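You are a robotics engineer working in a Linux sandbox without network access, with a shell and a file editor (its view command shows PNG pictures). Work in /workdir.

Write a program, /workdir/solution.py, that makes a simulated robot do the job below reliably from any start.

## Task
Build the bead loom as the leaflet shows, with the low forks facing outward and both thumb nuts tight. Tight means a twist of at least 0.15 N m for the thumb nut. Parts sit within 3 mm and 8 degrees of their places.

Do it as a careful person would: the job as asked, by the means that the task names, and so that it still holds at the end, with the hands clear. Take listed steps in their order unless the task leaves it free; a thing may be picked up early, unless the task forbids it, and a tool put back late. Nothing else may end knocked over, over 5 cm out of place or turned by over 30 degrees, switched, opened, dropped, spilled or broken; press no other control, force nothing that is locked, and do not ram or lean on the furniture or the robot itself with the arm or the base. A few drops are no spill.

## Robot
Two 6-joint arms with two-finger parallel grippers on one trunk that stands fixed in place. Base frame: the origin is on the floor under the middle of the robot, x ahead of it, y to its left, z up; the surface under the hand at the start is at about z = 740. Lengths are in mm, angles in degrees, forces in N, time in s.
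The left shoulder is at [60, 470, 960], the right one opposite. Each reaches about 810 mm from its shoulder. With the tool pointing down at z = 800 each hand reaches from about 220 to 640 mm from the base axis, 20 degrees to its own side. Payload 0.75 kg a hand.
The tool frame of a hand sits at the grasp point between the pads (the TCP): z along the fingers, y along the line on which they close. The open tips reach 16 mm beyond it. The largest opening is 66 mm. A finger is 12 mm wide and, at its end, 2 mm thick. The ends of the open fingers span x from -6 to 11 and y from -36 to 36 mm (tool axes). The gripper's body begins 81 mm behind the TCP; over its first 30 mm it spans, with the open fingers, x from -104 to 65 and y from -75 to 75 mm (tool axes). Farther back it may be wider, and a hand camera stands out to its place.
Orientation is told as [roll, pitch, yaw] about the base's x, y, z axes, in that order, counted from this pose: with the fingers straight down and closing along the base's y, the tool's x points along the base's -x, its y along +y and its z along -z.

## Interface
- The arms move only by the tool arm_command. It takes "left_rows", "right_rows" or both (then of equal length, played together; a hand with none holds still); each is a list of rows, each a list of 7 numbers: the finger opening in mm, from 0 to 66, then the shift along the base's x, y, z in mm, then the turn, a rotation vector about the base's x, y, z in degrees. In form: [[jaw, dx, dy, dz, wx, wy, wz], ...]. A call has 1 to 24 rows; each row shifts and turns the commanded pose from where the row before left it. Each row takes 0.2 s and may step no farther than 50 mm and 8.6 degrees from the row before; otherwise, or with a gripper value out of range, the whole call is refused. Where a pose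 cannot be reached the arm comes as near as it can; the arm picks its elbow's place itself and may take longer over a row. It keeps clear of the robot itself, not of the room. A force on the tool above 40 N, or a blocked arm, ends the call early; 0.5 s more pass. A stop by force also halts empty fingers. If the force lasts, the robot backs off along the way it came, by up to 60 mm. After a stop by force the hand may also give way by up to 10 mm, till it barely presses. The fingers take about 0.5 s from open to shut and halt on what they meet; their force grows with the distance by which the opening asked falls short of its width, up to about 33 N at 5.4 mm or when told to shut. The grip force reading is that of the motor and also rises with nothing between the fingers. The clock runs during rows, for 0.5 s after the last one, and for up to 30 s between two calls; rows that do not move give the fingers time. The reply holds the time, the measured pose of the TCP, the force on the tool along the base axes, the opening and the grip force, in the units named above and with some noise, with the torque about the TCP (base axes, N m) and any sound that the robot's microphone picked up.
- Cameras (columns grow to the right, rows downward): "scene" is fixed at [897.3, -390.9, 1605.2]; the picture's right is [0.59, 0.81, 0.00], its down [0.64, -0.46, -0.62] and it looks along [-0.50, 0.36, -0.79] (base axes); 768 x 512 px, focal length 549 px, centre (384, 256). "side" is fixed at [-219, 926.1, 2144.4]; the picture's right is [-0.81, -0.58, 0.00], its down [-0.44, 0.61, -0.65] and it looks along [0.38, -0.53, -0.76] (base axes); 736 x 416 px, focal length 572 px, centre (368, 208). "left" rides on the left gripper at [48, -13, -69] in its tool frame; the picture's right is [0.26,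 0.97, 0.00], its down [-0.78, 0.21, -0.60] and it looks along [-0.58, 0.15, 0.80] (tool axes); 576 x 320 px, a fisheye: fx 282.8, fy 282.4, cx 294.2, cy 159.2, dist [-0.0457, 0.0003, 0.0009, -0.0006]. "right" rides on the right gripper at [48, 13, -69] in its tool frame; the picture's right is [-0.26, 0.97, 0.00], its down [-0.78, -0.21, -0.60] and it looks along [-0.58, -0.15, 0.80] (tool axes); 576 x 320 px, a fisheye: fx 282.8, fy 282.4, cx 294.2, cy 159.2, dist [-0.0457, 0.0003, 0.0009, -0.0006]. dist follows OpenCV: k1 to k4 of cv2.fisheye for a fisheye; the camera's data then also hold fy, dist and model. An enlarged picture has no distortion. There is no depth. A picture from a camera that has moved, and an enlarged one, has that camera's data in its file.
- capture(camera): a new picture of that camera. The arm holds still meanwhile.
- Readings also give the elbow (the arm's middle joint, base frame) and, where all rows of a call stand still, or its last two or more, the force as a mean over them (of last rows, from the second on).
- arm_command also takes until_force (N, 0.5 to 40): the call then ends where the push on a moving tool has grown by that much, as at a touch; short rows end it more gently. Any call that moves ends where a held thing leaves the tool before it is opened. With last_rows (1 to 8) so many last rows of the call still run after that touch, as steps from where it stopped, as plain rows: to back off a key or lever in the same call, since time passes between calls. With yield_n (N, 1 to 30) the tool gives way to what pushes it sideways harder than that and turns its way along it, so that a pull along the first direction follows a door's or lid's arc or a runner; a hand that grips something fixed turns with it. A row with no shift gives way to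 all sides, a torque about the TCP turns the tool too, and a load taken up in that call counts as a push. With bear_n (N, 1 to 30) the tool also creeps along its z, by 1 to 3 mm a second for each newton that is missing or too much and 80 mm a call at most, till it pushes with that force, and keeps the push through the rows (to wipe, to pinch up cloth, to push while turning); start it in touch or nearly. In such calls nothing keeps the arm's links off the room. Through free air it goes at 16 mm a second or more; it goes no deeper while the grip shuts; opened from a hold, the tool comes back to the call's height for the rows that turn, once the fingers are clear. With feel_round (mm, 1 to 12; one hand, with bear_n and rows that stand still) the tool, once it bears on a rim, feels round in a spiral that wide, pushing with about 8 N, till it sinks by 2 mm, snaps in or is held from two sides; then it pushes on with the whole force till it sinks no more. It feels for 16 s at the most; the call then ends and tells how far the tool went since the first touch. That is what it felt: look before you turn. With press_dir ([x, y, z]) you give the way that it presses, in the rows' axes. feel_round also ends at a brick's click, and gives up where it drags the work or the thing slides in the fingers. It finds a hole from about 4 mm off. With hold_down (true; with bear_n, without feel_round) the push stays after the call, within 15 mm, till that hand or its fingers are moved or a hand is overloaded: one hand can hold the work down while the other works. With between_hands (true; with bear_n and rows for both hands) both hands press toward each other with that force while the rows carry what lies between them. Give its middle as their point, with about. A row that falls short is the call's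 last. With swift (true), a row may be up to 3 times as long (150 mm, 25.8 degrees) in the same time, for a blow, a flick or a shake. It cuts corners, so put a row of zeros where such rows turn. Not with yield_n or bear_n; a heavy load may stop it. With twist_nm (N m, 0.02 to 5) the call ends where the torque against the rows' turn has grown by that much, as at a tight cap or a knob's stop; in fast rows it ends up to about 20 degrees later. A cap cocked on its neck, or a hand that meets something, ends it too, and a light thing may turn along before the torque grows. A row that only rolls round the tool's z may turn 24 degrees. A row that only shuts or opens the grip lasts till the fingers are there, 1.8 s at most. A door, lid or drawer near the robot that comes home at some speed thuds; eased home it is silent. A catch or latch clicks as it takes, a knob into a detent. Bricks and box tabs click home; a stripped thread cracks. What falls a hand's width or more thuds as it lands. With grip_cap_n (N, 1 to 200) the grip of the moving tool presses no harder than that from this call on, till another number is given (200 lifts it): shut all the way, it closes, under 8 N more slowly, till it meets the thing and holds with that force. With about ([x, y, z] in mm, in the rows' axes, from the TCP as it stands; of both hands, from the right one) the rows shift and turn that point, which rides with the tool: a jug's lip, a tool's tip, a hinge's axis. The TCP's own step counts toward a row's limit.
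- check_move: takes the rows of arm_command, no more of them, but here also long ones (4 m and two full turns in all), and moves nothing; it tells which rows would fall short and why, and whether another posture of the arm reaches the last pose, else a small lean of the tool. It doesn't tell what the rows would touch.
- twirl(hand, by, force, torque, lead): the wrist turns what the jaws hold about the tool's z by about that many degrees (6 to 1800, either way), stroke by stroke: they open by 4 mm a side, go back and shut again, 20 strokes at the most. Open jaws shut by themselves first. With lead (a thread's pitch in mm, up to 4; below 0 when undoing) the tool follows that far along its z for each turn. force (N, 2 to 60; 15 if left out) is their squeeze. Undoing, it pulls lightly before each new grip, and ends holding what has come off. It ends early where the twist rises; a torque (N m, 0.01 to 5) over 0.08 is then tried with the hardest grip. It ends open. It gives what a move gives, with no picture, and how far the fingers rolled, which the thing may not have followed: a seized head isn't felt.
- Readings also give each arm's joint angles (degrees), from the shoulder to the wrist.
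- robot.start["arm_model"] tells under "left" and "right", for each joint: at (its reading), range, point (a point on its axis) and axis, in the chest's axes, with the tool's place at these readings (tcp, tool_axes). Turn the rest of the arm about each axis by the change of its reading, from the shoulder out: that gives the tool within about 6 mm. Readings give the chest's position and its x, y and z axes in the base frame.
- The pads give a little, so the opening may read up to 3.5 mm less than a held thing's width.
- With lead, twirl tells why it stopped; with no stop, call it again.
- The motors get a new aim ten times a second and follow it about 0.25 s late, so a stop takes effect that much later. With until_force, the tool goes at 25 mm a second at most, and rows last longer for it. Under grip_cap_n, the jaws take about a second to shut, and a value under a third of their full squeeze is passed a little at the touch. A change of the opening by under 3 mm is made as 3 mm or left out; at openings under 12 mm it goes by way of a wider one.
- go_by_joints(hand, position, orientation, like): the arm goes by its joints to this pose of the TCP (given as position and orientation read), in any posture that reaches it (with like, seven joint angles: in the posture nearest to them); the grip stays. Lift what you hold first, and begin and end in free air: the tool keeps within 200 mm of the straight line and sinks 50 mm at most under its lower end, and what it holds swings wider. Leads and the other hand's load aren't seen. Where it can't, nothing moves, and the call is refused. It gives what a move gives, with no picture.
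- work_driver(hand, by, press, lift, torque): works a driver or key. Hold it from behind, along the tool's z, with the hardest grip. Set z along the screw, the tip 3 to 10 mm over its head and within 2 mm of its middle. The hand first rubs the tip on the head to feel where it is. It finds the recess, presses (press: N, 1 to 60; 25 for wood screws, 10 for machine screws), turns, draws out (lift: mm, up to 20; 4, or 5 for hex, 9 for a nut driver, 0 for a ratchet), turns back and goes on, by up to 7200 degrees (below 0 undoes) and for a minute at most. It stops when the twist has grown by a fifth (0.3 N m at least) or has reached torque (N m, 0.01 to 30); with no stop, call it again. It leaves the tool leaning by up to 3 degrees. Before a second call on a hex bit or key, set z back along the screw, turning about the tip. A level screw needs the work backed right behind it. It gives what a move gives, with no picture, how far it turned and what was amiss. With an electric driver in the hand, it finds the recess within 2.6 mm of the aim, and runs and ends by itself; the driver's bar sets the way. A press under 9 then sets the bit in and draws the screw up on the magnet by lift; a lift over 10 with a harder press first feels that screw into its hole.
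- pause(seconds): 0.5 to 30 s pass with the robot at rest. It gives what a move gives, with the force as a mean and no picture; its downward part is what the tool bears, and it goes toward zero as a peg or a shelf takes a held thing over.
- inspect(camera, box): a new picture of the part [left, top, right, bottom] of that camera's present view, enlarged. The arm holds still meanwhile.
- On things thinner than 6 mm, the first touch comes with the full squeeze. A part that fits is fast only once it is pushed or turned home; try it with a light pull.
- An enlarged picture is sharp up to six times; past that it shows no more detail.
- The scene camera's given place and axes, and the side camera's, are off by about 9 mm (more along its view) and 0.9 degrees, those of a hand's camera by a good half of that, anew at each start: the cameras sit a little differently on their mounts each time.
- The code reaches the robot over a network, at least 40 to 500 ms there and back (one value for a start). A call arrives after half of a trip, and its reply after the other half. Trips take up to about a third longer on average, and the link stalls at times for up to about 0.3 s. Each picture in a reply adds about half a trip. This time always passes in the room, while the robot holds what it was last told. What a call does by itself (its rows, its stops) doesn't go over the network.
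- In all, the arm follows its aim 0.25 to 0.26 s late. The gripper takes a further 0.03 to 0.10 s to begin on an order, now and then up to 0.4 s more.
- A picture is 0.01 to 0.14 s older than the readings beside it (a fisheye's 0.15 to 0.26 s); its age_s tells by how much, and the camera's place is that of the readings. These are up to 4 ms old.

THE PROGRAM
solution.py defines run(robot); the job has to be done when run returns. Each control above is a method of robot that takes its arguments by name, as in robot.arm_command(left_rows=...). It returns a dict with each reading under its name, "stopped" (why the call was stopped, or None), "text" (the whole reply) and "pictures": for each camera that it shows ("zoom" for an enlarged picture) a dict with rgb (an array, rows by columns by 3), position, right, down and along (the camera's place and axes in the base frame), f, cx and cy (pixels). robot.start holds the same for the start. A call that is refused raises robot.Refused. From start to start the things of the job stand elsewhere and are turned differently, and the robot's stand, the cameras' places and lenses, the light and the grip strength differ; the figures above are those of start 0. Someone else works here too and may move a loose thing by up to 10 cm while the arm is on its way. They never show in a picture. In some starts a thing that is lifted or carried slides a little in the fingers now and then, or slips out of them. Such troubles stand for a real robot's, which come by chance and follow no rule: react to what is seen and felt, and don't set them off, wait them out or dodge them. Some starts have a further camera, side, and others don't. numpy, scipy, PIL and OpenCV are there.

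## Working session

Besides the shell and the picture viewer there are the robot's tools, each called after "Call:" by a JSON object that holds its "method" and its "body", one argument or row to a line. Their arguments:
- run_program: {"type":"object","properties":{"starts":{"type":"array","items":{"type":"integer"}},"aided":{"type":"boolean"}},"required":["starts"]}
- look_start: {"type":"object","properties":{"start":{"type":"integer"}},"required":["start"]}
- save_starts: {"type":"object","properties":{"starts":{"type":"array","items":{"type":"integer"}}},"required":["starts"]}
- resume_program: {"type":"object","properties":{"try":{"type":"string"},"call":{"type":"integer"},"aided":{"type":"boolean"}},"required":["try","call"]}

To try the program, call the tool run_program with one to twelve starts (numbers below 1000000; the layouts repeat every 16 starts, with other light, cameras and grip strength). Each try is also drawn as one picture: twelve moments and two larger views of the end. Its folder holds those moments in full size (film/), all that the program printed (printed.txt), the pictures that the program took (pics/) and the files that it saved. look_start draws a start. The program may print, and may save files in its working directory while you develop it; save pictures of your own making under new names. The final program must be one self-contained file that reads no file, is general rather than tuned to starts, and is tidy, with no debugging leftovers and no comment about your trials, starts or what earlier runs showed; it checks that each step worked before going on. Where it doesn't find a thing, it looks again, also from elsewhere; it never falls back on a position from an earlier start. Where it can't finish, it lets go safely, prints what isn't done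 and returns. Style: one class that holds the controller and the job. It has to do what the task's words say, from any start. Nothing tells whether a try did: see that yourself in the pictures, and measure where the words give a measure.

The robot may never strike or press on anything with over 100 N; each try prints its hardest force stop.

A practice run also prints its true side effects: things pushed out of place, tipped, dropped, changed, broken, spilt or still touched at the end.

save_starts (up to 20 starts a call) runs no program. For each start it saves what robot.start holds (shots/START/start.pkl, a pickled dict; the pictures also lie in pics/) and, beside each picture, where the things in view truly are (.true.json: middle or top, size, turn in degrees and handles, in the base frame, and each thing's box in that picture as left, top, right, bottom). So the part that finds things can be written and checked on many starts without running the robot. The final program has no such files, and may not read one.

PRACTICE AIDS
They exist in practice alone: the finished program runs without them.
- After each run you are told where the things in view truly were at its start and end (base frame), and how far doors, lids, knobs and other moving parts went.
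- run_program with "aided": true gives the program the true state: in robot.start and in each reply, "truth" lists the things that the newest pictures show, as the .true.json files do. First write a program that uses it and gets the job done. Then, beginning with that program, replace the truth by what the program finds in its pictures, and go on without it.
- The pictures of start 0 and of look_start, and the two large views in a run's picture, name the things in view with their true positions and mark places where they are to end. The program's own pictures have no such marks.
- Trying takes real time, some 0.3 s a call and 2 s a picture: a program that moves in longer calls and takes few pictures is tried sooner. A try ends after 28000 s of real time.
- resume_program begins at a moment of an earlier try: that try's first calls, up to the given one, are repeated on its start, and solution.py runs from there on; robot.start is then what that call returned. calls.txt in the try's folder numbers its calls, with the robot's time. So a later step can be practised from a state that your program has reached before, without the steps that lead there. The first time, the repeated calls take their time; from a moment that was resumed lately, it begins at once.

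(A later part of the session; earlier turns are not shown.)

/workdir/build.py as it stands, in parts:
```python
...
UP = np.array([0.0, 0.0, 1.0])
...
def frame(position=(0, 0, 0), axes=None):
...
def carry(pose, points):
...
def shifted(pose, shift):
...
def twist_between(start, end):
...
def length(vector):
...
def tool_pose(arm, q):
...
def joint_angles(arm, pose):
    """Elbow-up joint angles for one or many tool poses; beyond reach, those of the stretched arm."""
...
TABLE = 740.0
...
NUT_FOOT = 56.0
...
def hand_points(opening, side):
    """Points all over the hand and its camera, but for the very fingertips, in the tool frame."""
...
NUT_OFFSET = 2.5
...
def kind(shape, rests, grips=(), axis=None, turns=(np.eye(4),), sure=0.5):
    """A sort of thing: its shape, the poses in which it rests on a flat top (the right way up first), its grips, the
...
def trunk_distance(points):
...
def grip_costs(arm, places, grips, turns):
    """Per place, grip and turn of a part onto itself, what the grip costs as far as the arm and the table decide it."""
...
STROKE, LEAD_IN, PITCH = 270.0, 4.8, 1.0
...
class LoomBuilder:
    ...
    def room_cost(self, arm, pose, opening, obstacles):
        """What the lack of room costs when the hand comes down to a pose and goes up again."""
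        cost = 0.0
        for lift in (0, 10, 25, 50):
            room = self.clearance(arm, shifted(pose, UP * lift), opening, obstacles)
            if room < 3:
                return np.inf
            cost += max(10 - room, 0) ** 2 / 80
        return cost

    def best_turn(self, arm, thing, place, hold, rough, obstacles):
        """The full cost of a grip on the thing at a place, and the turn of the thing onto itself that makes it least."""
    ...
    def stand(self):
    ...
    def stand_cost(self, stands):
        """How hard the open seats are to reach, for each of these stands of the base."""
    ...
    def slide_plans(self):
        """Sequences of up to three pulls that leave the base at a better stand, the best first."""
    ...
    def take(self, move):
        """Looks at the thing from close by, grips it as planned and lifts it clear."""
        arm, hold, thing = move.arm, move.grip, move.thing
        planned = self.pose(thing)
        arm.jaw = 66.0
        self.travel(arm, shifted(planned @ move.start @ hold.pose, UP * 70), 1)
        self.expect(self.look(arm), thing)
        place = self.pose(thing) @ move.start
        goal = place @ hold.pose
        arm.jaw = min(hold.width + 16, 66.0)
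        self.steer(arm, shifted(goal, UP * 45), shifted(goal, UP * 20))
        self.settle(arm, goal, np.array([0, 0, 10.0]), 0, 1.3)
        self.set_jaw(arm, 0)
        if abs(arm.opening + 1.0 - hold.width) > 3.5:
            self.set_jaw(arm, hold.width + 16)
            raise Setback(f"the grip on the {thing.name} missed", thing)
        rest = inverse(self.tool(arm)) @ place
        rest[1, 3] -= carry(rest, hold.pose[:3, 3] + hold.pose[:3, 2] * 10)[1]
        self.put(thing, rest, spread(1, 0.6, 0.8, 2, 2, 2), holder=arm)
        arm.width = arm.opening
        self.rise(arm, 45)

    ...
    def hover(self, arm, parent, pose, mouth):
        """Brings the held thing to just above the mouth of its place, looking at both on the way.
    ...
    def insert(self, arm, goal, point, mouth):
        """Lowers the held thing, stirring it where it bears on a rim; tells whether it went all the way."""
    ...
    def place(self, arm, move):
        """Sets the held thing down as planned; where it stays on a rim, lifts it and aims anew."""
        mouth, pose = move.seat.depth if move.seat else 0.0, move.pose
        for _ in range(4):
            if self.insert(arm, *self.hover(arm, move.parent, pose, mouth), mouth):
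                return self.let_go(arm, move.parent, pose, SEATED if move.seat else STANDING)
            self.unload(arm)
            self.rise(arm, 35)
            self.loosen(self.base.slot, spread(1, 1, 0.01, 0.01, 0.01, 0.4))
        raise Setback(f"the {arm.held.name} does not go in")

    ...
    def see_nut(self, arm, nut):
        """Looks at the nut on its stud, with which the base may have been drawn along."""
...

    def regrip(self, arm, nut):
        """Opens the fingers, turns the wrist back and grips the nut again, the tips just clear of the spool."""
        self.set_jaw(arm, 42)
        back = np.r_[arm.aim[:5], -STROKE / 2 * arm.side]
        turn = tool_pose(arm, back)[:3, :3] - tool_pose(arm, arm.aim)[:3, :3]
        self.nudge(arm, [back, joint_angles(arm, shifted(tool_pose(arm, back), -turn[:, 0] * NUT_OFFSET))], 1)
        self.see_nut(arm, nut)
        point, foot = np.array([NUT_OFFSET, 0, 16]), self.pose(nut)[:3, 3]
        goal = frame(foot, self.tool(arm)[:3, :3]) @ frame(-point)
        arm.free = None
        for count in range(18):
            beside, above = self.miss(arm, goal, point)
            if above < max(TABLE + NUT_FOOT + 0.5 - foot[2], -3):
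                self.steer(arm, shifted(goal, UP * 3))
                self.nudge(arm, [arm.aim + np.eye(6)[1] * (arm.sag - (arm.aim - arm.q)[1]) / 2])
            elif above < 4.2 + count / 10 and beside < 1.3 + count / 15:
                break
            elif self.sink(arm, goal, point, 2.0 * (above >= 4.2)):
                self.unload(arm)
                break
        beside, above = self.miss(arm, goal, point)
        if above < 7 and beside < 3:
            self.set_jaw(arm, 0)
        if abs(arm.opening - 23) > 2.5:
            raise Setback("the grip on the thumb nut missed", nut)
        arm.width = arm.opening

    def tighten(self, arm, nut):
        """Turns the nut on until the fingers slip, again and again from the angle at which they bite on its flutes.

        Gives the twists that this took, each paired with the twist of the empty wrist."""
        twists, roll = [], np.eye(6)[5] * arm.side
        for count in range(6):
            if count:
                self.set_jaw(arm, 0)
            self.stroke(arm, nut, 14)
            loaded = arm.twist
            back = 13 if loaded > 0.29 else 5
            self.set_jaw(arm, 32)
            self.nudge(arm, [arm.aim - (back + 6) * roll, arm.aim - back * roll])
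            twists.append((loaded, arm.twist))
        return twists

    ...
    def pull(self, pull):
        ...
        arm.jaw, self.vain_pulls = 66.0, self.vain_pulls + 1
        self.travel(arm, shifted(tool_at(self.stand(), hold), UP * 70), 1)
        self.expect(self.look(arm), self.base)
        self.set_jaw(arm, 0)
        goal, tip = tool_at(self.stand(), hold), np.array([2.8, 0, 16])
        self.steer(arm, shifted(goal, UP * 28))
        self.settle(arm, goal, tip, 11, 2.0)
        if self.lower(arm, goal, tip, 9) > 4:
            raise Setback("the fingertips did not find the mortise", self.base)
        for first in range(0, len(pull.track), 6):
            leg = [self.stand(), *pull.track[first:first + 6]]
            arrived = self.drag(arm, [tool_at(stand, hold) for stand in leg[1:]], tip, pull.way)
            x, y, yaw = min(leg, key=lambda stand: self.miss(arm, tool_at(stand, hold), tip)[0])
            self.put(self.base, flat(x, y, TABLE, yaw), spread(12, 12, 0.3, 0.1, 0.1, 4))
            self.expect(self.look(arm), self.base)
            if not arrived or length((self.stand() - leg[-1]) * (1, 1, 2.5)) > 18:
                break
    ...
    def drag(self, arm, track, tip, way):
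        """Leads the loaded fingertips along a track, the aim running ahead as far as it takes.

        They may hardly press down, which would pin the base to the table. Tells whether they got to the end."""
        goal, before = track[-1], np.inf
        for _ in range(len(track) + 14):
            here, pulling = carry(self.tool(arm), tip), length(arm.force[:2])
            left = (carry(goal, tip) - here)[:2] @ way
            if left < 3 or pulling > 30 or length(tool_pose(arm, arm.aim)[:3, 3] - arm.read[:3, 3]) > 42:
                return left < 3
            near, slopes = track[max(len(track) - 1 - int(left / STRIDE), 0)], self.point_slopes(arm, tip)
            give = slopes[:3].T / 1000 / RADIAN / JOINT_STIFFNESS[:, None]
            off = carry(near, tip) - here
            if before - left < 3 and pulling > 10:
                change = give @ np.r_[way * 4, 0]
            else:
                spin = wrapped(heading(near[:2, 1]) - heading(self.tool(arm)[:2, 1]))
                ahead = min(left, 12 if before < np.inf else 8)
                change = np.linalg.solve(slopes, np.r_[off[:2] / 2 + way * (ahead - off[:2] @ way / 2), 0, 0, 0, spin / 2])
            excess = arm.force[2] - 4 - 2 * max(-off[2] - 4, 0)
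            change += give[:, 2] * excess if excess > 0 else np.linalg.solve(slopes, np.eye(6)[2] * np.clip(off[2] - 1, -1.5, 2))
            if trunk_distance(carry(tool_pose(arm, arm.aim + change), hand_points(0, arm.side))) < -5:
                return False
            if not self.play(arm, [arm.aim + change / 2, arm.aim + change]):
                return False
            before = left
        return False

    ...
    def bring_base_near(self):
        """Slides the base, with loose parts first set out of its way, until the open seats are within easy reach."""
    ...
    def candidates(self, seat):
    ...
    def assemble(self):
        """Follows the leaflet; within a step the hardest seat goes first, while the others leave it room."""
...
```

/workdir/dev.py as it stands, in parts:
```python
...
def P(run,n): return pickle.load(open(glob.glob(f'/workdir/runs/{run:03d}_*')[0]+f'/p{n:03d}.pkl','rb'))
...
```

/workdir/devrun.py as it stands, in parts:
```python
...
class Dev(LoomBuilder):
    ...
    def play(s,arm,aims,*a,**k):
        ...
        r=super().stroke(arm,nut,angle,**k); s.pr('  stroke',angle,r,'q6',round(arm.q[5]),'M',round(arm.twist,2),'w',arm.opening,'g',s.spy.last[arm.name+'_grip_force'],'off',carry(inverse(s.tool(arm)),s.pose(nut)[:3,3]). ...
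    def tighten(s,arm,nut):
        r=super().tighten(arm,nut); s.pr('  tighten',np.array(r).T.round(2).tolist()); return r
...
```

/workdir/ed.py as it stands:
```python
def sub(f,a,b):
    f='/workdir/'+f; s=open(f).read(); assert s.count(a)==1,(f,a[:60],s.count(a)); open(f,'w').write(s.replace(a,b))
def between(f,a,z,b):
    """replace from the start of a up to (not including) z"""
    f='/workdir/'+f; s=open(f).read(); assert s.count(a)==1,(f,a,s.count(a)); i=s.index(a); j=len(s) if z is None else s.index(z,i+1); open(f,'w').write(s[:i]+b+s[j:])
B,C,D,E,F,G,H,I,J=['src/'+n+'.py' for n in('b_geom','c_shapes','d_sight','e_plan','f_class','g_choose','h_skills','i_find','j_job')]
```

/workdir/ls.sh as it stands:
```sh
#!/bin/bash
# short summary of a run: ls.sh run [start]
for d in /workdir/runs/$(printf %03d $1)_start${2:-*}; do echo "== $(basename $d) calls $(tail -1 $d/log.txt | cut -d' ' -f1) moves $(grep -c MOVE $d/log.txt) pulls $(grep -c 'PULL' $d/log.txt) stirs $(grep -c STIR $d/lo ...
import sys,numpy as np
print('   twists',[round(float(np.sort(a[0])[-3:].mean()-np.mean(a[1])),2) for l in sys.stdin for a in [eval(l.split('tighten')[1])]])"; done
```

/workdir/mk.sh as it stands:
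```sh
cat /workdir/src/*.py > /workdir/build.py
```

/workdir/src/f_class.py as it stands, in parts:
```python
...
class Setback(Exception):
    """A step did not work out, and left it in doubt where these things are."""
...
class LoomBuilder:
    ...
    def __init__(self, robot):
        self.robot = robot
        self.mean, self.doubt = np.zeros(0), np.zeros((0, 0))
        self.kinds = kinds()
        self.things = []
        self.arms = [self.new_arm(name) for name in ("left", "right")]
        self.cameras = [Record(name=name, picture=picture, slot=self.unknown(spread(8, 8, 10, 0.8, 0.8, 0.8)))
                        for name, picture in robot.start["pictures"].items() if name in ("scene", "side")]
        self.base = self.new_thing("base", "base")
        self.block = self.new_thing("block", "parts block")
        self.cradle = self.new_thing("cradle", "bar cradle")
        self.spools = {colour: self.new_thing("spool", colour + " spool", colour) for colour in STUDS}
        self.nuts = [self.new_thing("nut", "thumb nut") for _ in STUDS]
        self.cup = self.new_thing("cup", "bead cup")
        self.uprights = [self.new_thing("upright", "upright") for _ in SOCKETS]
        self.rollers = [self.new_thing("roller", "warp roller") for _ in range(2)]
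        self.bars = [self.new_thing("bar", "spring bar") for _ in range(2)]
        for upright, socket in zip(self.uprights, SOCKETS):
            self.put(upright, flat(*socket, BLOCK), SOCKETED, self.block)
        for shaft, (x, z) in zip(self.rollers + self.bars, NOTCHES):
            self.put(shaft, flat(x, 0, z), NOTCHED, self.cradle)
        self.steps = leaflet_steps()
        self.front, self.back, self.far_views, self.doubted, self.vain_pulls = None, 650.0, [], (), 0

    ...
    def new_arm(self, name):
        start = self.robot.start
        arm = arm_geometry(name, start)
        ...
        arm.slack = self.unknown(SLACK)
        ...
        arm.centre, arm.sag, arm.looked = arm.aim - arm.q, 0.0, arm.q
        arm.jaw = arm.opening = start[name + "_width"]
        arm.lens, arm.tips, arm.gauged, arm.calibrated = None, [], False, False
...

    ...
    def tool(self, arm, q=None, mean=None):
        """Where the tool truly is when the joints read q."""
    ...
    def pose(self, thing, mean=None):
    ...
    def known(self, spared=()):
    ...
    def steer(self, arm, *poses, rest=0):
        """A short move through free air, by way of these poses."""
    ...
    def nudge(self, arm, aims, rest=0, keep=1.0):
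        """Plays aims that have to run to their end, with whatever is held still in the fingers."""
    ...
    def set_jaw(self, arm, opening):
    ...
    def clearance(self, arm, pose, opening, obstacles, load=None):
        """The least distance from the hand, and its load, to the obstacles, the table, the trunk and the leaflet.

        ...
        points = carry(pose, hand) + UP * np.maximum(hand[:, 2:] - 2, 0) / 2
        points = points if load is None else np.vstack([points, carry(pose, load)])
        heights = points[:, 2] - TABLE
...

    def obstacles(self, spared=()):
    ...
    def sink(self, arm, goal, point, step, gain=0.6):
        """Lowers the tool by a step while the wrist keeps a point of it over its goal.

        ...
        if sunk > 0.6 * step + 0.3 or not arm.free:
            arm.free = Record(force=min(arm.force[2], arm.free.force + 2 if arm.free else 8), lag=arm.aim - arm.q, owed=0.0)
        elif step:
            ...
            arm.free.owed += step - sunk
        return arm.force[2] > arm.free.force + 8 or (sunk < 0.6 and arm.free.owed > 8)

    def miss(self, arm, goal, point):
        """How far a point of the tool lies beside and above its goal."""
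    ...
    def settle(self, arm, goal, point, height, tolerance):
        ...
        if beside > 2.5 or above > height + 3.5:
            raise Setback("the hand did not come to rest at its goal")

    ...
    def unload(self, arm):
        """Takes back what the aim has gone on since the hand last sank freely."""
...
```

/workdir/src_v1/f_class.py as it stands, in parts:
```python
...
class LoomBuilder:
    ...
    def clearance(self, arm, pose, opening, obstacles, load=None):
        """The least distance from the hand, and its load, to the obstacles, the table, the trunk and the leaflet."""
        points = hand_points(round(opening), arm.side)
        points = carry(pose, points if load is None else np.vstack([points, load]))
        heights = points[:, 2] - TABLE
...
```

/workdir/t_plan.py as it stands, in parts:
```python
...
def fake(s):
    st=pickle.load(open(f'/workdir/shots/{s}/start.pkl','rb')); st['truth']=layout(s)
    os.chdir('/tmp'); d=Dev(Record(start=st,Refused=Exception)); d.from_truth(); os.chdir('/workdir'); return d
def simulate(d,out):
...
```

```bash
cd /workdir; cat > /tmp/e.py <<'EOF'
import sys; sys.path.insert(0,'/workdir')
from ed import *
between(F,'''        """The least distance from the hand, and its load''',"        points = points if load is None",'''        """The least distance from the hand, and its load, to the obstacles, the table, the trunk and the leaflet."""
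        points = carry(pose, hand_points(round(opening), arm.side))
''')
sub(F,"self.front, self.back, self.far_views, self.doubted, self.vain_pulls = None, 650.0, [], (), 0",
"self.front, self.back, self.far_views = None, 650.0, []\n        self.doubted, self.failed_goals, self.vain_pulls = (), [], 0")
sub(G,'''        """What the lack of room costs when the hand comes down to a pose and goes up again."""
        cost = 0.0
''','''        """What the lack of room costs when the hand comes down to a pose and goes up again, and what failures near it add."""
        cost = sum(4 * math.exp(-(length(twist_between(pose, failed)) / 16) ** 2) for failed in self.failed_goals)
''')
sub(G,"cost += max(10 - room, 0) ** 2 / 80","cost += max(10 - room, 0) ** 2 / 100")
sub(F,'''            raise Setback("the hand did not come to rest at its goal")''','''            self.failed_goals.append(goal)
            raise Setback("the hand did not come to rest at its goal")''')
sub(H,'''            self.set_jaw(arm, hold.width + 16)
''','''            self.failed_goals.append(goal)
            self.set_jaw(arm, hold.width + 16)
''')
sub(H,'''        raise Setback(f"the {arm.held.name} does not go in")''','''        self.failed_goals.append(goal)
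        raise Setback(f"the {arm.held.name} does not go in")''')
sub(H,'''            if self.insert(arm, *self.hover(arm, move.parent, pose, mouth), mouth):''','''            goal, point = self.hover(arm, move.parent, pose, mouth)
            if self.insert(arm, goal, point, mouth):''')
sub(H,'''            raise Setback("the fingertips did not find the mortise", self.base)''','''            self.failed_goals.append(goal)
            raise Setback("the fingertips did not find the mortise", self.base)''')
# drag
sub(H,"if left < 3 or pulling > 30 or length(tool_pose(arm, arm.aim)[:3, 3] - arm.read[:3, 3]) > 42:","if left < 3 or pulling > 30:")
between(H,"            if trunk_distance(carry(tool_pose(arm, arm.aim + change)","            before = left",'''            aim = arm.aim + change
            if abs(aim - arm.q)[:5].max() > 7.2 or trunk_distance(carry(tool_pose(arm, aim), hand_points(0, arm.side))) < -5:
                return False
            if not self.play(arm, [aim - change / 2, aim]):
                return False
''')
# sink
sub(F,"arm.free = Record(force=min(arm.force[2], arm.free.force + 2 if arm.free else 8), lag=arm.aim - arm.q, owed=0.0)",
"force = np.clip(arm.force[2], 0, arm.free.force + 2 if arm.free else 8)\n            arm.free = Record(force=force, lag=arm.aim - arm.q, owed=0.0)")
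sub(F,"return arm.force[2] > arm.free.force + 8 or (sunk < 0.6 and arm.free.owed > 8)","return arm.force[2] > (4 if sunk < 0.6 and arm.free.owed > 8 else arm.free.force + 8)")
# regrip
between(H,"    def regrip(self","    def tighten",'''    def straddle(self, arm, nut, floor):
        """Brings the open fingertips to either side of the nut, at least so far above the spool; tells whether they got there."""
        point, foot = np.array([NUT_OFFSET, 0, 16]), self.pose(nut)[:3, 3]
        goal = frame(foot, self.tool(arm)[:3, :3]) @ frame(-point)
        arm.free = None
        for count in range(18):
            beside, above = self.miss(arm, goal, point)
            if above < max(TABLE + NUT_FOOT + floor - foot[2], -3):
                self.steer(arm, shifted(goal, UP * 3.5))
                self.nudge(arm, [arm.aim + np.eye(6)[1] * (arm.sag - (arm.aim - arm.q)[1]) / 2])
            elif above < 5 + count / 10 and beside < 1.3 + count / 12:
                break
            elif self.sink(arm, goal, point, 2.0 * (above >= 5)):
                self.unload(arm)
                break
        beside, above = self.miss(arm, goal, point)
        return above < 7 and beside < 3

    def pinch_nut(self, arm):
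        """Shuts the fingers; tells whether they hold the nut and nothing else."""
        self.set_jaw(arm, 0)
        arm.width = arm.opening
        return abs(arm.opening - 23) < 2.5

    def regrip(self, arm, nut):
        """Opens the fingers, turns the wrist back and grips the nut again, the tips just clear of the spool."""
        self.set_jaw(arm, 42)
        back = np.r_[arm.aim[:5], -STROKE / 2 * arm.side]
        turn = tool_pose(arm, back)[:3, :3] - tool_pose(arm, arm.aim)[:3, :3]
        self.nudge(arm, [back, joint_angles(arm, shifted(tool_pose(arm, back), -turn[:, 0] * NUT_OFFSET))], 1)
        for floor in (1.2, 2.4, 3.2):
            self.see_nut(arm, nut)
            if self.straddle(arm, nut, floor) and self.pinch_nut(arm):
                return
            self.set_jaw(arm, 42)
        raise Setback("the grip on the thumb nut missed", nut)

''')
sub(H,'''            if count:
                self.set_jaw(arm, 0)
''','''            if count and not self.pinch_nut(arm):
                break
''')
EOF
python3 /tmp/e.py; sh mk.sh; python3 -c "import solution"; cat t_plan.py | head -40
```

```text
from dev import *
from lay import layout
from devrun import Dev
import os
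def fake(s):
    st=pickle.load(open(f'/workdir/shots/{s}/start.pkl','rb')); st['truth']=layout(s)
    os.chdir('/tmp'); d=Dev(Record(start=st,Refused=Exception)); d.from_truth(); os.chdir('/workdir'); return d
def simulate(d,out):
    def carry_out(m):
        d.put(m.thing,m.pose,np.eye(6),m.parent); out.append(f"{m.thing.sort[:3]}{'' if m.seat else '>B' if m.parent else '>T'}:{m.arm.name[0]}{m.grip.lean}{'e' if m.grip.width==56 else ''}({m.cost:.1f})")
    def pull(p):
        d.put(d.base,flat(*p.track[-1][:2],TABLE,p.track[-1][2]),np.eye(6)); out.append(f'PULL{p.arm.name[0]}{len(p.track)*10}>{p.track[-1].round().astype(int).tolist()}'); return True
    d.carry_out,d.pull,d.run_down=carry_out,pull,lambda nut:None
if __name__=='__main__':
  for s in map(int,sys.argv[1:]):
    d=fake(s); t=time.time(); out=[]; simulate(d,out); s0=d.stand().round()
    try: d.bring_base_near(); d.assemble()
    except Setback as e: out.append('FAIL '+str(e))
    print(s,s0,' '.join(out),f'{time.time()-t:.0f}s',flush=True)
```

```bash
cd /workdir; (python3 t_plan.py 0 1 2 3 4 5 6 7 > /tmp/p1 2>&1 &  python3 t_plan.py 8 9 10 11 12 13 14 15 > /tmp/p2 2>&1; wait); cat /tmp/p1 /tmp/p2 | cut -c1-420
```

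```text
0 [461.  -3.  83.] spo>B:l0(3.2) PULLl150>[354, 62, 101] PULLr80>[356, 128, 91] spo:l0(0.1) spo>B:r-9(3.7) spo:l0(0.1) nut:l0(0.3) nut>B:r-9(4.2) nut:l0(0.2) cup>B:r-9(3.9) cup:l0(0.1) upr:l-9(0.5) upr:l0(0.4) upr:l0(0.4) upr:l0(0.3) rol:r0(0.1) rol>B:r-20(5.8) rol:l0(0.2) bar:r0(0.2) bar>B:r20(6.7) bar:l0(0.4) 12s
1 [465.  56.  71.] PULLr130>[357, -15, 68] spo:r9(0.4) spo:l-27(2.7) nut:r0(0.6) nut>B:l0(4.1) nut:r0(0.2) cup:r18(1.6) upr:l0(0.3) upr:l0(0.3) upr>B:l0(3.8) upr:r0(0.2) upr:l-18(1.3) rol:r0(0.2) rol:r0(2.7) bar:r0(0.2) bar:r0(1.0) 6s
2 [ 483. -105.   44.] PULLl190>[382, -99, 80] spo:r0(0.1) spo>B:l-36(7.6) spo:r0(0.1) nut:r0(0.2) nut>B:l-9(4.4) nut:r0(0.2) cup:r-9(0.6) upr:l9(0.9) upr:l0(0.4) upr>B:l-9(4.4) upr:r0(0.3) upr>B:l-18(4.5) upr:r0(0.3) rol:r0(0.1) rol:r0(0.6) bar:r0(0.3) bar:r0(0.1) 6s
3 [378. -14.  94.] PULLr40>[368, -47, 89] spo:r-18(1.2) spo>B:l0(3.3) spo:r0(0.1) nut:r0(0.7) nut>B:l0(3.7) nut:r0(0.2) cup:r18(1.4) upr>B:l0(3.7) upr:r0(0.3) upr:l0(0.4) upr:l-27(3.8) upr:l9(0.6) rol:r10(1.2) rol:r0(0.1) bar:r0(0.5) bar:r0(0.1) 6s
4 [479.  24. -92.] nut>T:r0(3.4) PULLl120>[400, -50, -81] spo:l-27(2.4) spo:r0(0.1) nut:l0(0.2) nut:r0(0.2) cup:r0(0.1) upr:l-9(0.6) upr>B:l-9(5.2) upr:r-9(1.0) upr>B:l-18(5.5) upr:r-9(0.6) upr:l-18e(5.8) rol:r-10(2.3) rol:r-10(0.7) bar:r-10(1.2) bar:r-10(1.0) 8s
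5 [ 514.  -53. -104.] spo>T:l0(3.2) PULLl160>[416, -43, -75] spo:l0(0.1) spo:r0(0.1) nut:l0(0.4) nut:r0(0.4) cup:r0(0.1) upr>B:l-9(5.6) upr:r-18(1.2) upr:l0(1.0) upr>B:l-18e(8.3) upr:r-9(0.5) upr:l-18e(5.2) rol:r-10(2.8) rol:r0(0.1) bar:r-10(1.4) bar:r0(0.1) 8s
6 [469. -35.  18.] PULLr50>[423, -52, 16] PULLl190>[394, 80, 46] PULLr220>[400, -49, 85] spo:r-9(0.4) spo>B:l0(3.4) spo:r0(0.2) nut:r0(1.5) nut>B:l0(3.8) nut:r0(0.3) cup:r-18(1.9) upr:l0(0.4) upr>B:l-9(4.2) upr:r0(0.3) upr:l18(1.9) upr:l-36(5.8) rol:r0(0.1) rol:r-10(1.7) bar:r0(0.1) bar:r-10(0.8) 10s
7 [561. -33. -98.] spo>T:r0(3.3) PULLl190>[466, -106, -64] PULLr100>[405, -74, -81] spo:l-18(2.3) spo:r0(0.1) nut:r0(0.2) nut>B:l-9(5.3) nut:r0(1.0) cup:r0(0.2) upr:l-9(0.7) upr>B:l-9(5.1) upr:r-9(0.9) upr>B:l-9(5.2) upr:r-9(0.9) upr:l9(2.5) rol:r-10(1.7) rol:r-10(0.3) bar:r-10(0.8) bar:r-10(0.3) 10s
8 [559.  45.  96.] nut>T:l0(3.5) nut>T:r0(3.4) PULLl180>[447, 59, 129] PULLr210>[356, 144, 91] spo:l-18(1.6) spo>B:r-9(3.9) spo:l0(0.1) nut:l0(0.2) nut>B:r-9(4.3) nut:l0(0.2) cup>B:r-9(3.8) cup:l0(0.1) upr:l0(0.4) upr:l0(0.4) upr:l0(0.3) upr:l0(0.3) rol:r0(0.2) rol>B:r-20(6.4) rol:l0(0.2) bar:r0(0.3) bar>B:r20(7.3) bar:l0(0.4) 14s
9 [401.  -8. -92.] PULLl70>[353, -38, -83] spo:r-9(0.3) spo:l0(0.1) nut:r0(0.9) nut:l0(0.4) cup:r0(0.2) upr>B:l-9(4.3) upr:r0(0.5) upr>B:l-9(4.3) upr:r0(0.5) upr:l0(0.4) upr:l0(0.4) rol:r-10(1.8) rol:r0(0.1) bar:r-10(0.9) bar:r0(0.1) 6s
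10 [472.  45.  79.] nut>B:l0(3.4) PULLl160>[364, 80, 104] PULLl80>[361, 136, 91] spo:l0(0.1) spo:r-36(5.9) nut:l0(0.2) nut:l0(0.2) cup>B:r-9(3.9) cup:l0(0.1) upr:l-9(0.5) upr:l0(0.3) upr:l0(0.4) upr:l0(0.4) rol:r0(0.1) rol>B:r-20(6.2) rol:l0(0.2) bar:r0(0.2) bar>B:r20(6.8) bar:l0(0.4) 12s
11 [462. -21. -17.] PULLr70>[414, -49, -7] spo:r0(0.1) spo:l18(1.9) nut:r0(0.2) nut>B:l0(4.2) nut:r0(0.3) cup:r0(0.2) upr:l-27(4.2) upr>B:l-9(5.4) upr:r-18(1.6) upr:l-9(1.0) upr:l0(0.8) rol:r-10(2.4) rol:r0(0.4) bar:r-10(1.3) bar:r0(0.1) 6s
12 [459. -39. 174.] spo>T:l0(3.2) PULLr200>[375, 47, 139] PULLl160>[388, 132, 109] spo:l-9(0.4) spo>B:r-9(3.7) spo:l0(0.1) nut>B:r-9(4.9) nut:l0(0.7) nut>B:l-18(5.4) nut:l0(0.2) cup>B:r-9(4.0) cup:l0(0.1) upr:l-9(0.9) upr:l-9(0.5) upr:l0(0.3) upr:l0(0.5) rol:r-10(0.4) rol>B:r-20(6.2) rol:l0(0.3) bar:r-10(0.5) bar:r20(6.6) 12s
13 [476.  48. -92.] spo>T:r0(3.2) PULLr80>[429, 59, -107] spo:r-36(5.5) spo>B:r-9(4.0) spo:l-9(0.5) nut:l0(0.2) FAIL no grip brings the thumb nut to its place 7s
14 [541.  -8. -92.] nut>T:r0(3.5) PULLl130>[464, -25, -68] PULLr120>[395, -54, -90] spo:r0(0.1) spo:l0(0.1) nut:r0(0.2) nut:l0(0.2) cup>B:r-36(8.4) cup:r0(0.1) upr:l-9(0.7) upr>B:l-9(5.1) upr:r-9(0.7) upr>B:l-18e(8.0) upr:r-9(0.6) upr:l-18e(4.3) rol:r-10(2.2) rol:r0(0.2) bar:r-10(1.1) bar:r0(0.1) 10s
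15 [438.  86. -13.] PULLl100>[366, 43, 0] spo:r0(0.2) spo:l9(0.4) nut:r0(0.3) nut:l0(0.3) cup:r-27(2.8) upr:l-18(2.3) upr:l0(0.4) upr:l0(0.4) upr:l0(0.4) rol:r20(5.2) rol:r10(1.4) bar:r-20(2.8) bar:r-10(0.4) 6s
```

```bash
cd /workdir; python3 - <<'EOF'
from t_plan import *
d=fake(13); out=[]; simulate(d,out)
for t in d.known(): print(t.name,d.pose(t)[:3,3].round())
print(d.front,d.back)
for p in d.slide_plans()[:6]: print(round(p.cost,1),[(q.arm.name,q.track[-1].round().tolist()) for q in p.pulls],p.swept)
print(d.stand_cost(d.stand()))
try: d.bring_base_near(); d.assemble()
except Setback as e: print(e)
print(out)
seat=[s for s in d.steps[1] if not s.thing][0]; P=d.pose(d.base)@seat.pose; print(P[:3,3])
nut=d.candidates(seat)[0]; print(d.pose(nut)[:3,3])
for a in d.arms:
    g=[h for h in nut.kind.grips if h.lean==0]; c=grip_costs(a,[P,d.pose(nut)],g,nut.kind.turns); print(a.name,c.min(2).ravel(), d.best_turn(a,nut,P,g[0],c[0,0],d.obstacles([nut]))[0],d.best_turn(a,nut,d.pose(nut),g[0],c[1,0],d.obstacles([nut]))[0])
    c=grip_costs(a,[d.pose(nut)],nut.kind.grips,nut.kind.turns); print([(h.lean,round(x,1),round(d.best_turn(a,nut,d.pose(nut),h,cc,d.obstacles([nut]))[0],1)) for h,x,cc in zip(nut.kind.grips,c[0].min(1),c[0]) if x<99])
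EOF
```

```text
base [476.  48. 740.]
parts block [578. 348. 740.]
bar cradle [ 471. -289.  740.]
teal spool [336. -46. 740.]
red spool [637. -65. 740.]
thumb nut [310.  85. 740.]
thumb nut [ 648. -178.  740.]
bead cup [ 697. -306.  740.]
upright [621. 307. 758.]
upright [550. 295. 758.]
upright [606. 401. 758.]
upright [535. 390. 758.]
warp roller [ 513. -227.  761.]
warp roller [ 457. -309.  761.]
spring bar [ 485. -268.  759.]
spring bar [ 429. -351.  759.]
293.0 738.1923693876729
16.0 [('right', [429.0, 59.0, -107.0])] [ True False False False False]
17.1 [('right', [429.0, 59.0, -107.0]), ('left', [426.0, 50.0, -106.0])] [ True False False False False]
17.3 [('right', [416.0, 91.0, -114.0])] [ True False  True False False]
17.5 [('right', [425.0, 19.0, -105.0])] [ True False False False False]
17.8 [('right', [429.0, 59.0, -107.0]), ('left', [372.0, 114.0, -89.0])] [ True False  True False False]
17.8 [('right', [429.0, 59.0, -107.0]), ('left', [393.0, 58.0, -96.0])] [ True False  True False False]
20.064628860447492
no grip brings the thumb nut to its place
['spo>T:r0(3.2)', 'PULLr80>[429, 59, -107]', 'spo:r-36(5.5)', 'spo>B:r-9(4.0)', 'spo:l-9(0.5)', 'nut:l0(0.2)']
[389.82 141.97 796.  ]
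[ 648. -178.  740.]
left [ 0. inf] 0.06211983840894813 inf
[]
right [inf inf] inf inf
[(-27, np.float64(1.5), inf), (27, np.float64(1.7), inf), (-36, np.float64(1.8), inf), (36, np.float64(2.0), inf), (-45, np.float64(3.0), inf), (45, np.float64(3.0), inf), (-54, np.float64(4.3), inf)]
```

```bash
cd /workdir; cat > /tmp/e.py <<'EOF'
import sys; sys.path.insert(0,'/workdir')
from ed import *
between(F,'''        """The least distance from the hand, and its load''',"        points = points if load is None",'''        """The least distance from the hand, and its load, to the obstacles, the table, the trunk and the leaflet.

        The fingertips count as a little higher than they are: they may just touch what lies under them."""
        hand = hand_points(round(opening), arm.side)
        points = carry(pose, hand) + UP * 2 * (hand[:, 2:] > 10)
''')
sub(G,"cost += max(10 - room, 0) ** 2 / 100","cost += max(10 - room, 0) ** 2 / 100 + max(6 - room, 0) ** 2 / 10")
EOF
python3 /tmp/e.py; sh mk.sh; python3 -c "import solution"; (python3 t_plan.py 0 1 2 3 4 5 6 7 > /tmp/p1 2>&1 &  python3 t_plan.py 8 9 10 11 12 13 14 15 > /tmp/p2 2>&1; wait); cat /tmp/p1 /tmp/p2 | grep -c FAIL;  grep "^13" /tmp/p2
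```

```text
0
13 [476.  48. -92.] spo>T:r0(3.2) PULLr80>[429, 59, -107] spo:r-36(5.5) spo>B:r-9(4.0) spo:l-9(0.5) nut:l0(0.1) nut>B:r-27(7.7) nut:l0(0.6) cup:r-27(2.7) upr:l9(1.2) upr>B:l-18(5.9) upr:r-9(1.0) upr:l0(0.5) upr:l-18(2.1) rol:r0(0.2) rol>B:r-20(6.6) rol:l0(1.2) bar:r0(0.2) bar>B:r20(7.7) bar:l0(1.9) 9s
```

Call:
{"method": "run_program", "body": {
  "starts": [28,29,30,31,20,26]
}}

```text
start 28: the program ran to its end; ended at 1477 s after 955 calls; force stops 0; side effects: none; picture: runs/043_start28/film.png
truly, at the start (base frame, mm): loom base middle [459.0, -39.0, 773.0], turned 174.0 degrees; loom upright middle [603.0, 361.0, 790.0], turned -114.0 degrees; loom upright middle [537.0, 390.0, 790.0], turned -114.0 degrees; loom upright middle [564.0, 273.0, 790.0], turned -114.0 degrees; loom upright middle [498.0, 303.0, 790.0], turned -114.0 degrees; warp roller middle [566.0, -220.0, 761.0], turned -102.0 degrees; spring bar middle [555.0, -269.0, 759.0], turned -102.0 degrees; warp roller middle [545.0, -317.0, 761.0], turned -102.0 degrees; spring bar middle [534.0, -367.0, 759.0], turned -102.0 degrees; teal thread spool middle [356.0, 212.0, 758.0], turned 141.0 degrees; red thread spool middle [385.0, -224.0, 758.0], turned 121.0 degrees; bead cup middle [326.0, -347.0, 754.0], turned 159.0 degrees; thumb nut middle [619.0, 192.0, 746.0], turned -68.0 degrees; thumb nut middle [365.0, -277.0, 746.0], turned -73.0 degrees; parts block middle [552.0, 336.0, 749.0], turned -114.0 degrees; bar cradle middle [550.0, -294.0, 751.0], turned -102.0 degrees
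truly, at the end (base frame, mm): loom base middle [419.0, 44.0, 773.0], turned 179.0 degrees; loom upright middle [293.0, 67.0, 792.0], turned 179.0 degrees; loom upright middle [545.0, 62.0, 792.0], turned -1.0 degrees; loom upright middle [543.0, -38.0, 792.0], turned -1.0 degrees; loom upright middle [291.0, -34.0, 792.0], turned 179.0 degrees; warp roller middle [279.0, 18.0, 791.0], turned -1.0 degrees; spring bar middle [309.0, 15.0, 827.0], turned -1.0 degrees; warp roller middle [557.0, 11.0, 791.0], turned -1.0 degrees; spring bar middle [528.0, 11.0, 827.0], turned 179.0 degrees; teal thread spool middle [487.0, 105.0, 778.0], turned -147.0 degrees; red thread spool middle [422.0, 106.0, 778.0], turned -45.0 degrees; bead cup middle [353.0, 106.0, 767.0], turned 23.0 degrees; thumb nut middle [422.0, 106.0, 802.0], turned 69.0 degrees; thumb nut middle [488.0, 105.0, 802.0], turned 61.0 degrees; white earring box middle [422.0, -818.0, 753.0], turned -94.0 degrees; teal bracelet box middle [335.0, -930.0, 753.0], turned -88.0 degrees
Setback: the grip on the thumb nut missed.
The loom is built.

start 29: the program ran to its end; ended at 0 s after 1 calls; force stops 0; side effects: none; picture: runs/043_start29/film.png
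truly, at the start (base frame, mm): loom base middle [476.0, 48.0, 773.0], turned -92.0 degrees; loom upright middle [607.0, 398.0, 790.0], turned -81.0 degrees; loom upright middle [536.0, 386.0, 790.0], turned -81.0 degrees; loom upright middle [622.0, 303.0, 790.0], turned -81.0 degrees; loom upright middle [551.0, 291.0, 790.0], turned -81.0 degrees; warp roller middle [513.0, -227.0, 761.0], turned -124.0 degrees; spring bar middle [485.0, -268.0, 759.0], turned -124.0 degrees; warp roller middle [457.0, -309.0, 761.0], turned -124.0 degrees; spring bar middle [429.0, -351.0, 759.0], turned -124.0 degrees; teal thread spool middle [336.0, -46.0, 758.0], turned -65.0 degrees; red thread spool middle [637.0, -65.0, 758.0], turned 32.0 degrees; bead cup middle [697.0, -306.0, 754.0], turned -109.0 degrees; thumb nut middle [310.0, 85.0, 746.0], turned 155.0 degrees; thumb nut middle [648.0, -178.0, 746.0], turned 0.0 degrees; bar cradle middle [470.0, -289.0, 751.0], turned -124.0 degrees; parts block middle [578.0, 348.0, 749.0], turned -81.0 degrees
truly, at the end (base frame, mm): loom base middle [476.0, 48.0, 773.0], turned -92.0 degrees; loom upright middle [607.0, 398.0, 790.0], turned -81.0 degrees; loom upright middle [536.0, 386.0, 790.0], turned -81.0 degrees; loom upright middle [622.0, 303.0, 790.0], turned -81.0 degrees; loom upright middle [551.0, 291.0, 790.0], turned -81.0 degrees; warp roller middle [513.0, -227.0, 761.0], turned -124.0 degrees; spring bar middle [485.0, -268.0, 759.0], turned -124.0 degrees; warp roller middle [457.0, -309.0, 761.0], turned -124.0 degrees; spring bar middle [429.0, -351.0, 759.0], turned -124.0 degrees; teal thread spool middle [336.0, -46.0, 758.0], turned -65.0 degrees; red thread spool middle [637.0, -65.0, 758.0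], turned 32.0 degrees; bead cup middle [697.0, -306.0, 754.0], turned -109.0 degrees; thumb nut middle [310.0, 85.0, 746.0], turned 155.0 degrees; thumb nut middle [648.0, -178.0, 746.0], turned 0.0 degrees; bar cradle middle [470.0, -289.0, 751.0], turned -124.0 degrees; parts block middle [578.0, 348.0, 749.0], turned -81.0 degrees
Refused: 66.1 is not a number from 0 to 66

start 30: the program ran to its end; ended at 1377 s after 1004 calls; force stops 0; side effects: none; picture: runs/043_start30/film.png
truly, at the start (base frame, mm): loom base middle [541.0, -8.0, 773.0], turned -92.0 degrees; loom upright middle [651.0, 354.0, 790.0], turned -106.0 degrees; loom upright middle [582.0, 374.0, 790.0], turned -106.0 degrees; loom upright middle [625.0, 262.0, 790.0], turned -106.0 degrees; loom upright middle [556.0, 282.0, 790.0], turned -106.0 degrees; warp roller middle [580.0, -260.0, 761.0], turned -114.0 degrees; spring bar middle [559.0, -306.0, 759.0], turned -114.0 degrees; warp roller middle [538.0, -351.0, 761.0], turned -114.0 degrees; spring bar middle [518.0, -397.0, 759.0], turned -114.0 degrees; teal thread spool middle [373.0, 257.0, 758.0], turned 74.0 degrees; red thread spool middle [407.0, -281.0, 758.0], turned -54.0 degrees; bead cup middle [692.0, -172.0, 754.0], turned 74.0 degrees; thumb nut middle [467.0, 387.0, 746.0], turned 16.0 degrees; thumb nut middle [391.0, -82.0, 746.0], turned -91.0 degrees; parts block middle [605.0, 322.0, 749.0], turned -106.0 degrees; bar cradle middle [548.0, -329.0, 751.0], turned -114.0 degrees
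truly, at the end (base frame, mm): loom base middle [394.0, -41.0, 773.0], turned -92.0 degrees; loom upright middle [378.0, 86.0, 792.0], turned 88.0 degrees; loom upright middle [478.0, 83.0, 792.0], turned 88.0 degrees; loom upright middle [371.0, -166.0, 792.0], turned -92.0 degrees; loom upright middle [471.0, -169.0, 792.0], turned -92.0 degrees; warp roller middle [421.0, -181.0, 791.0], turned -92.0 degrees; spring bar middle [422.0, -150.0, 827.0], turned -91.0 degrees; warp roller middle [429.0, 98.0, 791.0], turned 88.0 degrees; spring bar middle [428.0, 68.0, 827.0], turned -91.0 degrees; teal thread spool middle [334.0, 29.0, 778.0], turned 44.0 degrees; red thread spool middle [332.0, -37.0, 778.0], turned -27.0 degrees; bead cup middle [333.0, -105.0, 767.0], turned -120.0 degrees; thumb nut middle [334.0, 29.0, 802.0], turned 69.0 degrees; thumb nut middle [332.0, -37.0, 802.0], turned 53.0 degrees; white earring box middle [472.0, -818.0, 753.0], turned -94.0 degrees; teal bracelet box middle [385.0, -930.0, 753.0], turned -88.0 degrees
Setback: the grip on the thumb nut missed.
The loom is built.

start 31: the program ran to its end; ended at 1288 s after 844 calls; force stops 0; side effects: none; picture: runs/043_start31/film.png
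truly, at the start (base frame, mm): loom base middle [438.0, 86.0, 773.0], turned -13.0 degrees; loom upright middle [583.0, 374.0, 790.0], turned -106.0 degrees; loom upright middle [514.0, 393.0, 790.0], turned -106.0 degrees; loom upright middle [557.0, 281.0, 790.0], turned -106.0 degrees; loom upright middle [488.0, 301.0, 790.0], turned -106.0 degrees; warp roller middle [480.0, -174.0, 761.0], turned -90.0 degrees; spring bar middle [480.0, -224.0, 759.0], turned -90.0 degrees; warp roller middle [480.0, -274.0, 761.0], turned -90.0 degrees; spring bar middle [480.0, -324.0, 759.0], turned -90.0 degrees; teal thread spool middle [272.0, 361.0, 758.0], turned -152.0 degrees; red thread spool middle [326.0, -333.0, 758.0], turned 48.0 degrees; bead cup middle [599.0, -98.0, 754.0], turned 104.0 degrees; thumb nut middle [417.0, 501.0, 746.0], turned -33.0 degrees; thumb nut middle [329.0, -180.0, 746.0], turned 35.0 degrees; white earring box middle [372.0, -768.0, 753.0], turned -94.0 degrees; parts block middle [536.0, 341.0, 749.0], turned -106.0 degrees
truly, at the end (base frame, mm): loom base middle [383.0, 47.0, 773.0], turned -9.0 degrees; loom upright middle [256.0, 48.0, 792.0], turned 171.0 degrees; loom upright middle [504.0, 7.0, 792.0], turned -9.0 degrees; loom upright middle [520.0, 106.0, 792.0], turned -9.0 degrees; loom upright middle [272.0, 147.0, 792.0], turned 171.0 degrees; warp roller middle [525.0, 54.0, 791.0], turned -9.0 degrees; spring bar middle [281.0, 96.0, 827.0], turned -9.0 degrees; warp roller middle [252.0, 100.0, 791.0], turned -9.0 degrees; spring bar middle [495.0, 58.0, 827.0], turned 171.0 degrees; teal thread spool middle [307.0, -3.0, 778.0], turned 80.0 degrees; red thread spool middle [372.0, -13.0, 778.0], turned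 -67.0 degrees; bead cup middle [438.0, -22.0, 767.0], turned 162.0 degrees; thumb nut middle [306.0, -3.0, 802.0], turned -2.0 degrees; thumb nut middle [371.0, -14.0, 802.0], turned 139.0 degrees; white earring box middle [372.0, -768.0, 753.0], turned -94.0 degrees; teal bracelet box middle [285.0, -880.0, 753.0], turned -88.0 degrees
The loom is built.

start 20: the program ran to its end; ended at 1495 s after 940 calls; force stops 0; side effects: none; picture: runs/043_start20/film.png
truly, at the start (base frame, mm): loom base middle [479.0, 24.0, 773.0], turned -92.0 degrees; loom upright middle [636.0, 372.0, 790.0], turned -72.0 degrees; loom upright middle [567.0, 350.0, 790.0], turned -72.0 degrees; loom upright middle [666.0, 281.0, 790.0], turned -72.0 degrees; loom upright middle [597.0, 259.0, 790.0], turned -72.0 degrees; warp roller middle [589.0, -222.0, 761.0], turned -62.0 degrees; spring bar middle [612.0, -266.0, 759.0], turned -62.0 degrees; warp roller middle [635.0, -310.0, 761.0], turned -62.0 degrees; spring bar middle [658.0, -355.0, 759.0], turned -62.0 degrees; teal thread spool middle [624.0, 138.0, 758.0], turned -174.0 degrees; red thread spool middle [464.0, -243.0, 758.0], turned 161.0 degrees; bead cup middle [452.0, -487.0, 754.0], turned -180.0 degrees; thumb nut middle [426.0, 374.0, 746.0], turned -79.0 degrees; thumb nut middle [403.0, -189.0, 746.0], turned 91.0 degrees; parts block middle [615.0, 319.0, 749.0], turned -72.0 degrees
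truly, at the end (base frame, mm): loom base middle [405.0, -39.0, 773.0], turned -82.0 degrees; loom upright middle [402.0, -166.0, 792.0], turned -82.0 degrees; loom upright middle [468.0, 97.0, 792.0], turned 98.0 degrees; loom upright middle [369.0, 83.0, 792.0], turned 98.0 degrees; loom upright middle [501.0, -153.0, 792.0], turned -82.0 degrees; warp roller middle [417.0, 103.0, 791.0], turned -82.0 degrees; spring bar middle [421.0, 73.0, 827.0], turned -82.0 degrees; warp roller middle [455.0, -173.0, 791.0], turned -83.0 degrees; spring bar middle [451.0, -143.0, 827.0], turned -82.0 degrees; teal thread spool middle [335.0, 21.0, 778.0], turned -135.0 degrees; red thread spool middle [344.0, -46.0, 778.0], turned -175.0 degrees; bead cup middle [354.0, -112.0, 767.0], turned -126.0 degrees; thumb nut middle [335.0, 20.0, 802.0], turned -28.0 degrees; thumb nut middle [344.0, -45.0, 802.0], turned -146.0 degrees; white earring box middle [472.0, -818.0, 753.0], turned -94.0 degrees; teal bracelet box middle [385.0, -930.0, 753.0], turned -88.0 degrees
Setback: the teal spool is not seen where it should be.
The loom is built.

start 26: the program ran to its end; ended at 1611 s after 983 calls; force stops 0; side effects: none; picture: runs/043_start26/film.png
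truly, at the start (base frame, mm): loom base middle [472.0, 45.0, 773.0], turned 79.0 degrees; loom upright middle [602.0, 378.0, 790.0], turned -107.0 degrees; loom upright middle [533.0, 399.0, 790.0], turned -107.0 degrees; loom upright middle [574.0, 286.0, 790.0], turned -107.0 degrees; loom upright middle [505.0, 307.0, 790.0], turned -107.0 degrees; warp roller middle [513.0, -188.0, 761.0], turned -109.0 degrees; spring bar middle [496.0, -236.0, 759.0], turned -109.0 degrees; warp roller middle [480.0, -283.0, 761.0], turned -109.0 degrees; spring bar middle [464.0, -331.0, 759.0], turned -109.0 degrees; teal thread spool middle [428.0, 432.0, 758.0], turned 148.0 degrees; red thread spool middle [652.0, -130.0, 758.0], turned -63.0 degrees; bead cup middle [316.0, -305.0, 754.0], turned -94.0 degrees; thumb nut middle [397.0, 342.0, 746.0], turned 60.0 degrees; thumb nut middle [303.0, -15.0, 746.0], turned 117.0 degrees; parts block middle [555.0, 346.0, 749.0], turned -107.0 degrees; bar cradle middle [488.0, -260.0, 751.0], turned -109.0 degrees
truly, at the end (base frame, mm): loom base middle [354.0, 137.0, 773.0], turned 94.0 degrees; loom upright middle [283.0, 5.0, 792.0], turned -86.0 degrees; loom upright middle [365.0, 264.0, 792.0], turned 94.0 degrees; loom upright middle [266.0, 257.0, 792.0], turned 94.0 degrees; loom upright middle [383.0, 13.0, 792.0], turned -86.0 degrees; warp roller middle [316.0, 273.0, 791.0], turned 94.0 degrees; spring bar middle [317.0, 244.0, 827.0], turned -86.0 degrees; warp roller middle [335.0, -4.0, 791.0], turned -86.0 degrees; spring bar middle [333.0, 26.0, 827.0], turned -86.0 degrees; teal thread spool middle [421.0, 74.0, 778.0], turned 108.0 degrees; red thread spool middle [416.0, 139.0, 778.0], turned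 -9.0 degrees; bead cup middle [410.0, 207.0, 767.0], turned 47.0 degrees; thumb nut middle [416.0, 139.0, 802.0], turned 171.0 degrees; thumb nut middle [420.0, 73.0, 802.0], turned -98.0 degrees; white earring box middle [422.0, -768.0, 753.0], turned -94.0 degrees; teal bracelet box middle [335.0, -880.0, 753.0], turned -88.0 degrees
The loom is built.
```

```bash
cd /workdir; python3 - <<'EOF'
from ed import *
sub(F,'arm.jaw = arm.opening = start[name + "_width"]','arm.jaw, arm.opening = 66.0, start[name + "_width"]')
EOF
sh mk.sh; ./ls.sh 43 | cut -c1-200; for r in 043_start28 043_start30 043_start20; do for n in $(grep -n "REPORT Setback" runs/$r/log.txt | cut -d: -f1); do echo == $r; sed -n "$((n-7)),$((n+1))p" runs/$r/log.txt | cut -c1-140; done; done
```

```text
== 043_start20 calls [940] moves 17 pulls 1 stirs 2
[128] REPORT Setback: the teal spool is not seen where it should be.
[940] REPORT The loom is built.
   twists [0.3, 0.32, 0.31, 0.3]
== 043_start26 calls [983] moves 17 pulls 2 stirs 1
[983] REPORT The loom is built.
   twists [0.36, 0.34, 0.38, 0.35]
== 043_start28 calls [955] moves 17 pulls 1 stirs 1
[195] REPORT Setback: the grip on the thumb nut missed.
[955] REPORT The loom is built.
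   twists [0.41, 0.4, 0.27, 0.31]
== 043_start29 calls [0] moves 0 pulls 0 stirs 0
[0] REPORT Refused: 66.1 is not a number from 0 to 66
AttributeError: 'types.SimpleNamespace' object has no attribute 'joints'
   twists []
== 043_start30 calls [1004] moves 17 pulls 2 stirs 2
[70] REPORT Setback: the grip on the thumb nut missed.
[1004] REPORT The loom is built.
   twists [0.26, 0.29, 0.36, 0.29]
== 043_start31 calls [844] moves 13 pulls 1 stirs 2
[844] REPORT The loom is built.
   twists [0.31, 0.33, 0.32, 0.32]
== 043_start28
[178]   lower [0.85 1.  ] F [-2.8 -4.   7.4] 12 calls
[184]   fit56 pic32 base score 0.86 proof 0.86 n 249 sur 1.4 [ 0.4 -0.   0.2  0.  -0.  -0. ]
[184]   fit57 pic32 red spool score 0.88 proof 0.88 n 76 sur 1.2 [ 0.2  0.   0.7  0.2  0.6 -0. ]
[184]   sits red spool True [-0.2 -0.   0.6] tilt 0.6
[184] MOVE thumb nut [ 362. -280.  740.] right lean 0 w 24 cost 4.0 to base [70. 35. 20.]
[188]   fit58 pic33 thumb nut score 0.79 proof 0.79 n 57 sur 0.5 [-0.1  0.3  0.1  0.   0.1 -1.4]
[193]   settle 0 [ 0.86 -0.11] rot [ 0.3  0.1 -0.2] 4 calls
[195] REPORT Setback: the grip on the thumb nut missed.
[202]   fit59 pic34 bar cradle score 0.65 proof 0.62 n 248 sur 1.6 [-0.1  0.3 -1.1 -0.1  0.1  0.2]
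== 043_start30
[60]   match bead cup pic20 close 2s 0.87@694,-174,14/3/t0 0.86@694,-174,14/-6/t0 0.86@693,-174,15/-0/t0 0.86@693,-174,14/2/t0
[60]   fit38 pic20 bead cup score 0.87 proof 0.87 n 109 sur 1.7 [ 0.1  0.1 -0.3  0.2 -0.5 16.4]
[60] RECOG bead cup True [ 694. -175.  755.] 55
[60] COMPARE bas 4/-0 blo 7 cra 0 spo 6 spo 2 nut 3 nut 6 cup 3 upr 6/-0 upr 6/-0 upr 7/-0 upr 7/-0 rol 1 rol 2 bar 2 bar 1
[60] MOVE thumb nut [394. -83. 740.] right lean 0 w 24 cost 3.3 to table [ 397. -350.  740.]
[63]   fit39 pic21 thumb nut score 0.83 proof 0.83 n 57 sur 0.7 [-0.1 -0.3 -0.5 -0.1  0.1  0.3]
[68]   settle 0 [1.12 0.28] rot [ 0.2  0.2 -0.2] 4 calls
[70] REPORT Setback: the grip on the thumb nut missed.
[77]   fit40 pic22 base score 0.82 proof 0.82 n 240 sur 0.8 [-0.3 -0.  -0.6 -0.   0.   0.1]
== 043_start20
[105]   lower [1.06 0.26] F [-6.2  5.2  4.7] 5 calls
[113]   fit44 pic26 base score 0.88 proof 0.81 n 92 sur 1.2 [ 2.  -2.1 -0.6  0.  -0.3 -0.5]
[120]   fit45 pic27 base score 0.88 proof 0.81 n 92 sur 0.9 [ 5.3  4.1 -0.2  0.  -0.1  2. ]
[125]   fit46 pic28 base score 0.87 proof 0.87 n 177 sur 0.7 [-1.1 -0.3 -0.  -0.   0.1  0. ]
[125]   pulled [404.6 -48.7 -78.6]
[125] MOVE teal spool [624. 136. 740.] left lean -27 w 33 cost 2.4 to seat [-68. -62.  20.]
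[128]   fit47 pic29 teal spool score 0.12 proof 0.12 n 141 sur 1.7 [ 0.3  1.   0.3 -0.   0.1  0.7]
[128] REPORT Setback: the teal spool is not seen where it should be.
[135]   fit48 pic30 parts block score 0.76 proof 0.76 n 340 sur 0.9 [ 0.4 -0.  -0.  -0.1 -0.   0. ]
```

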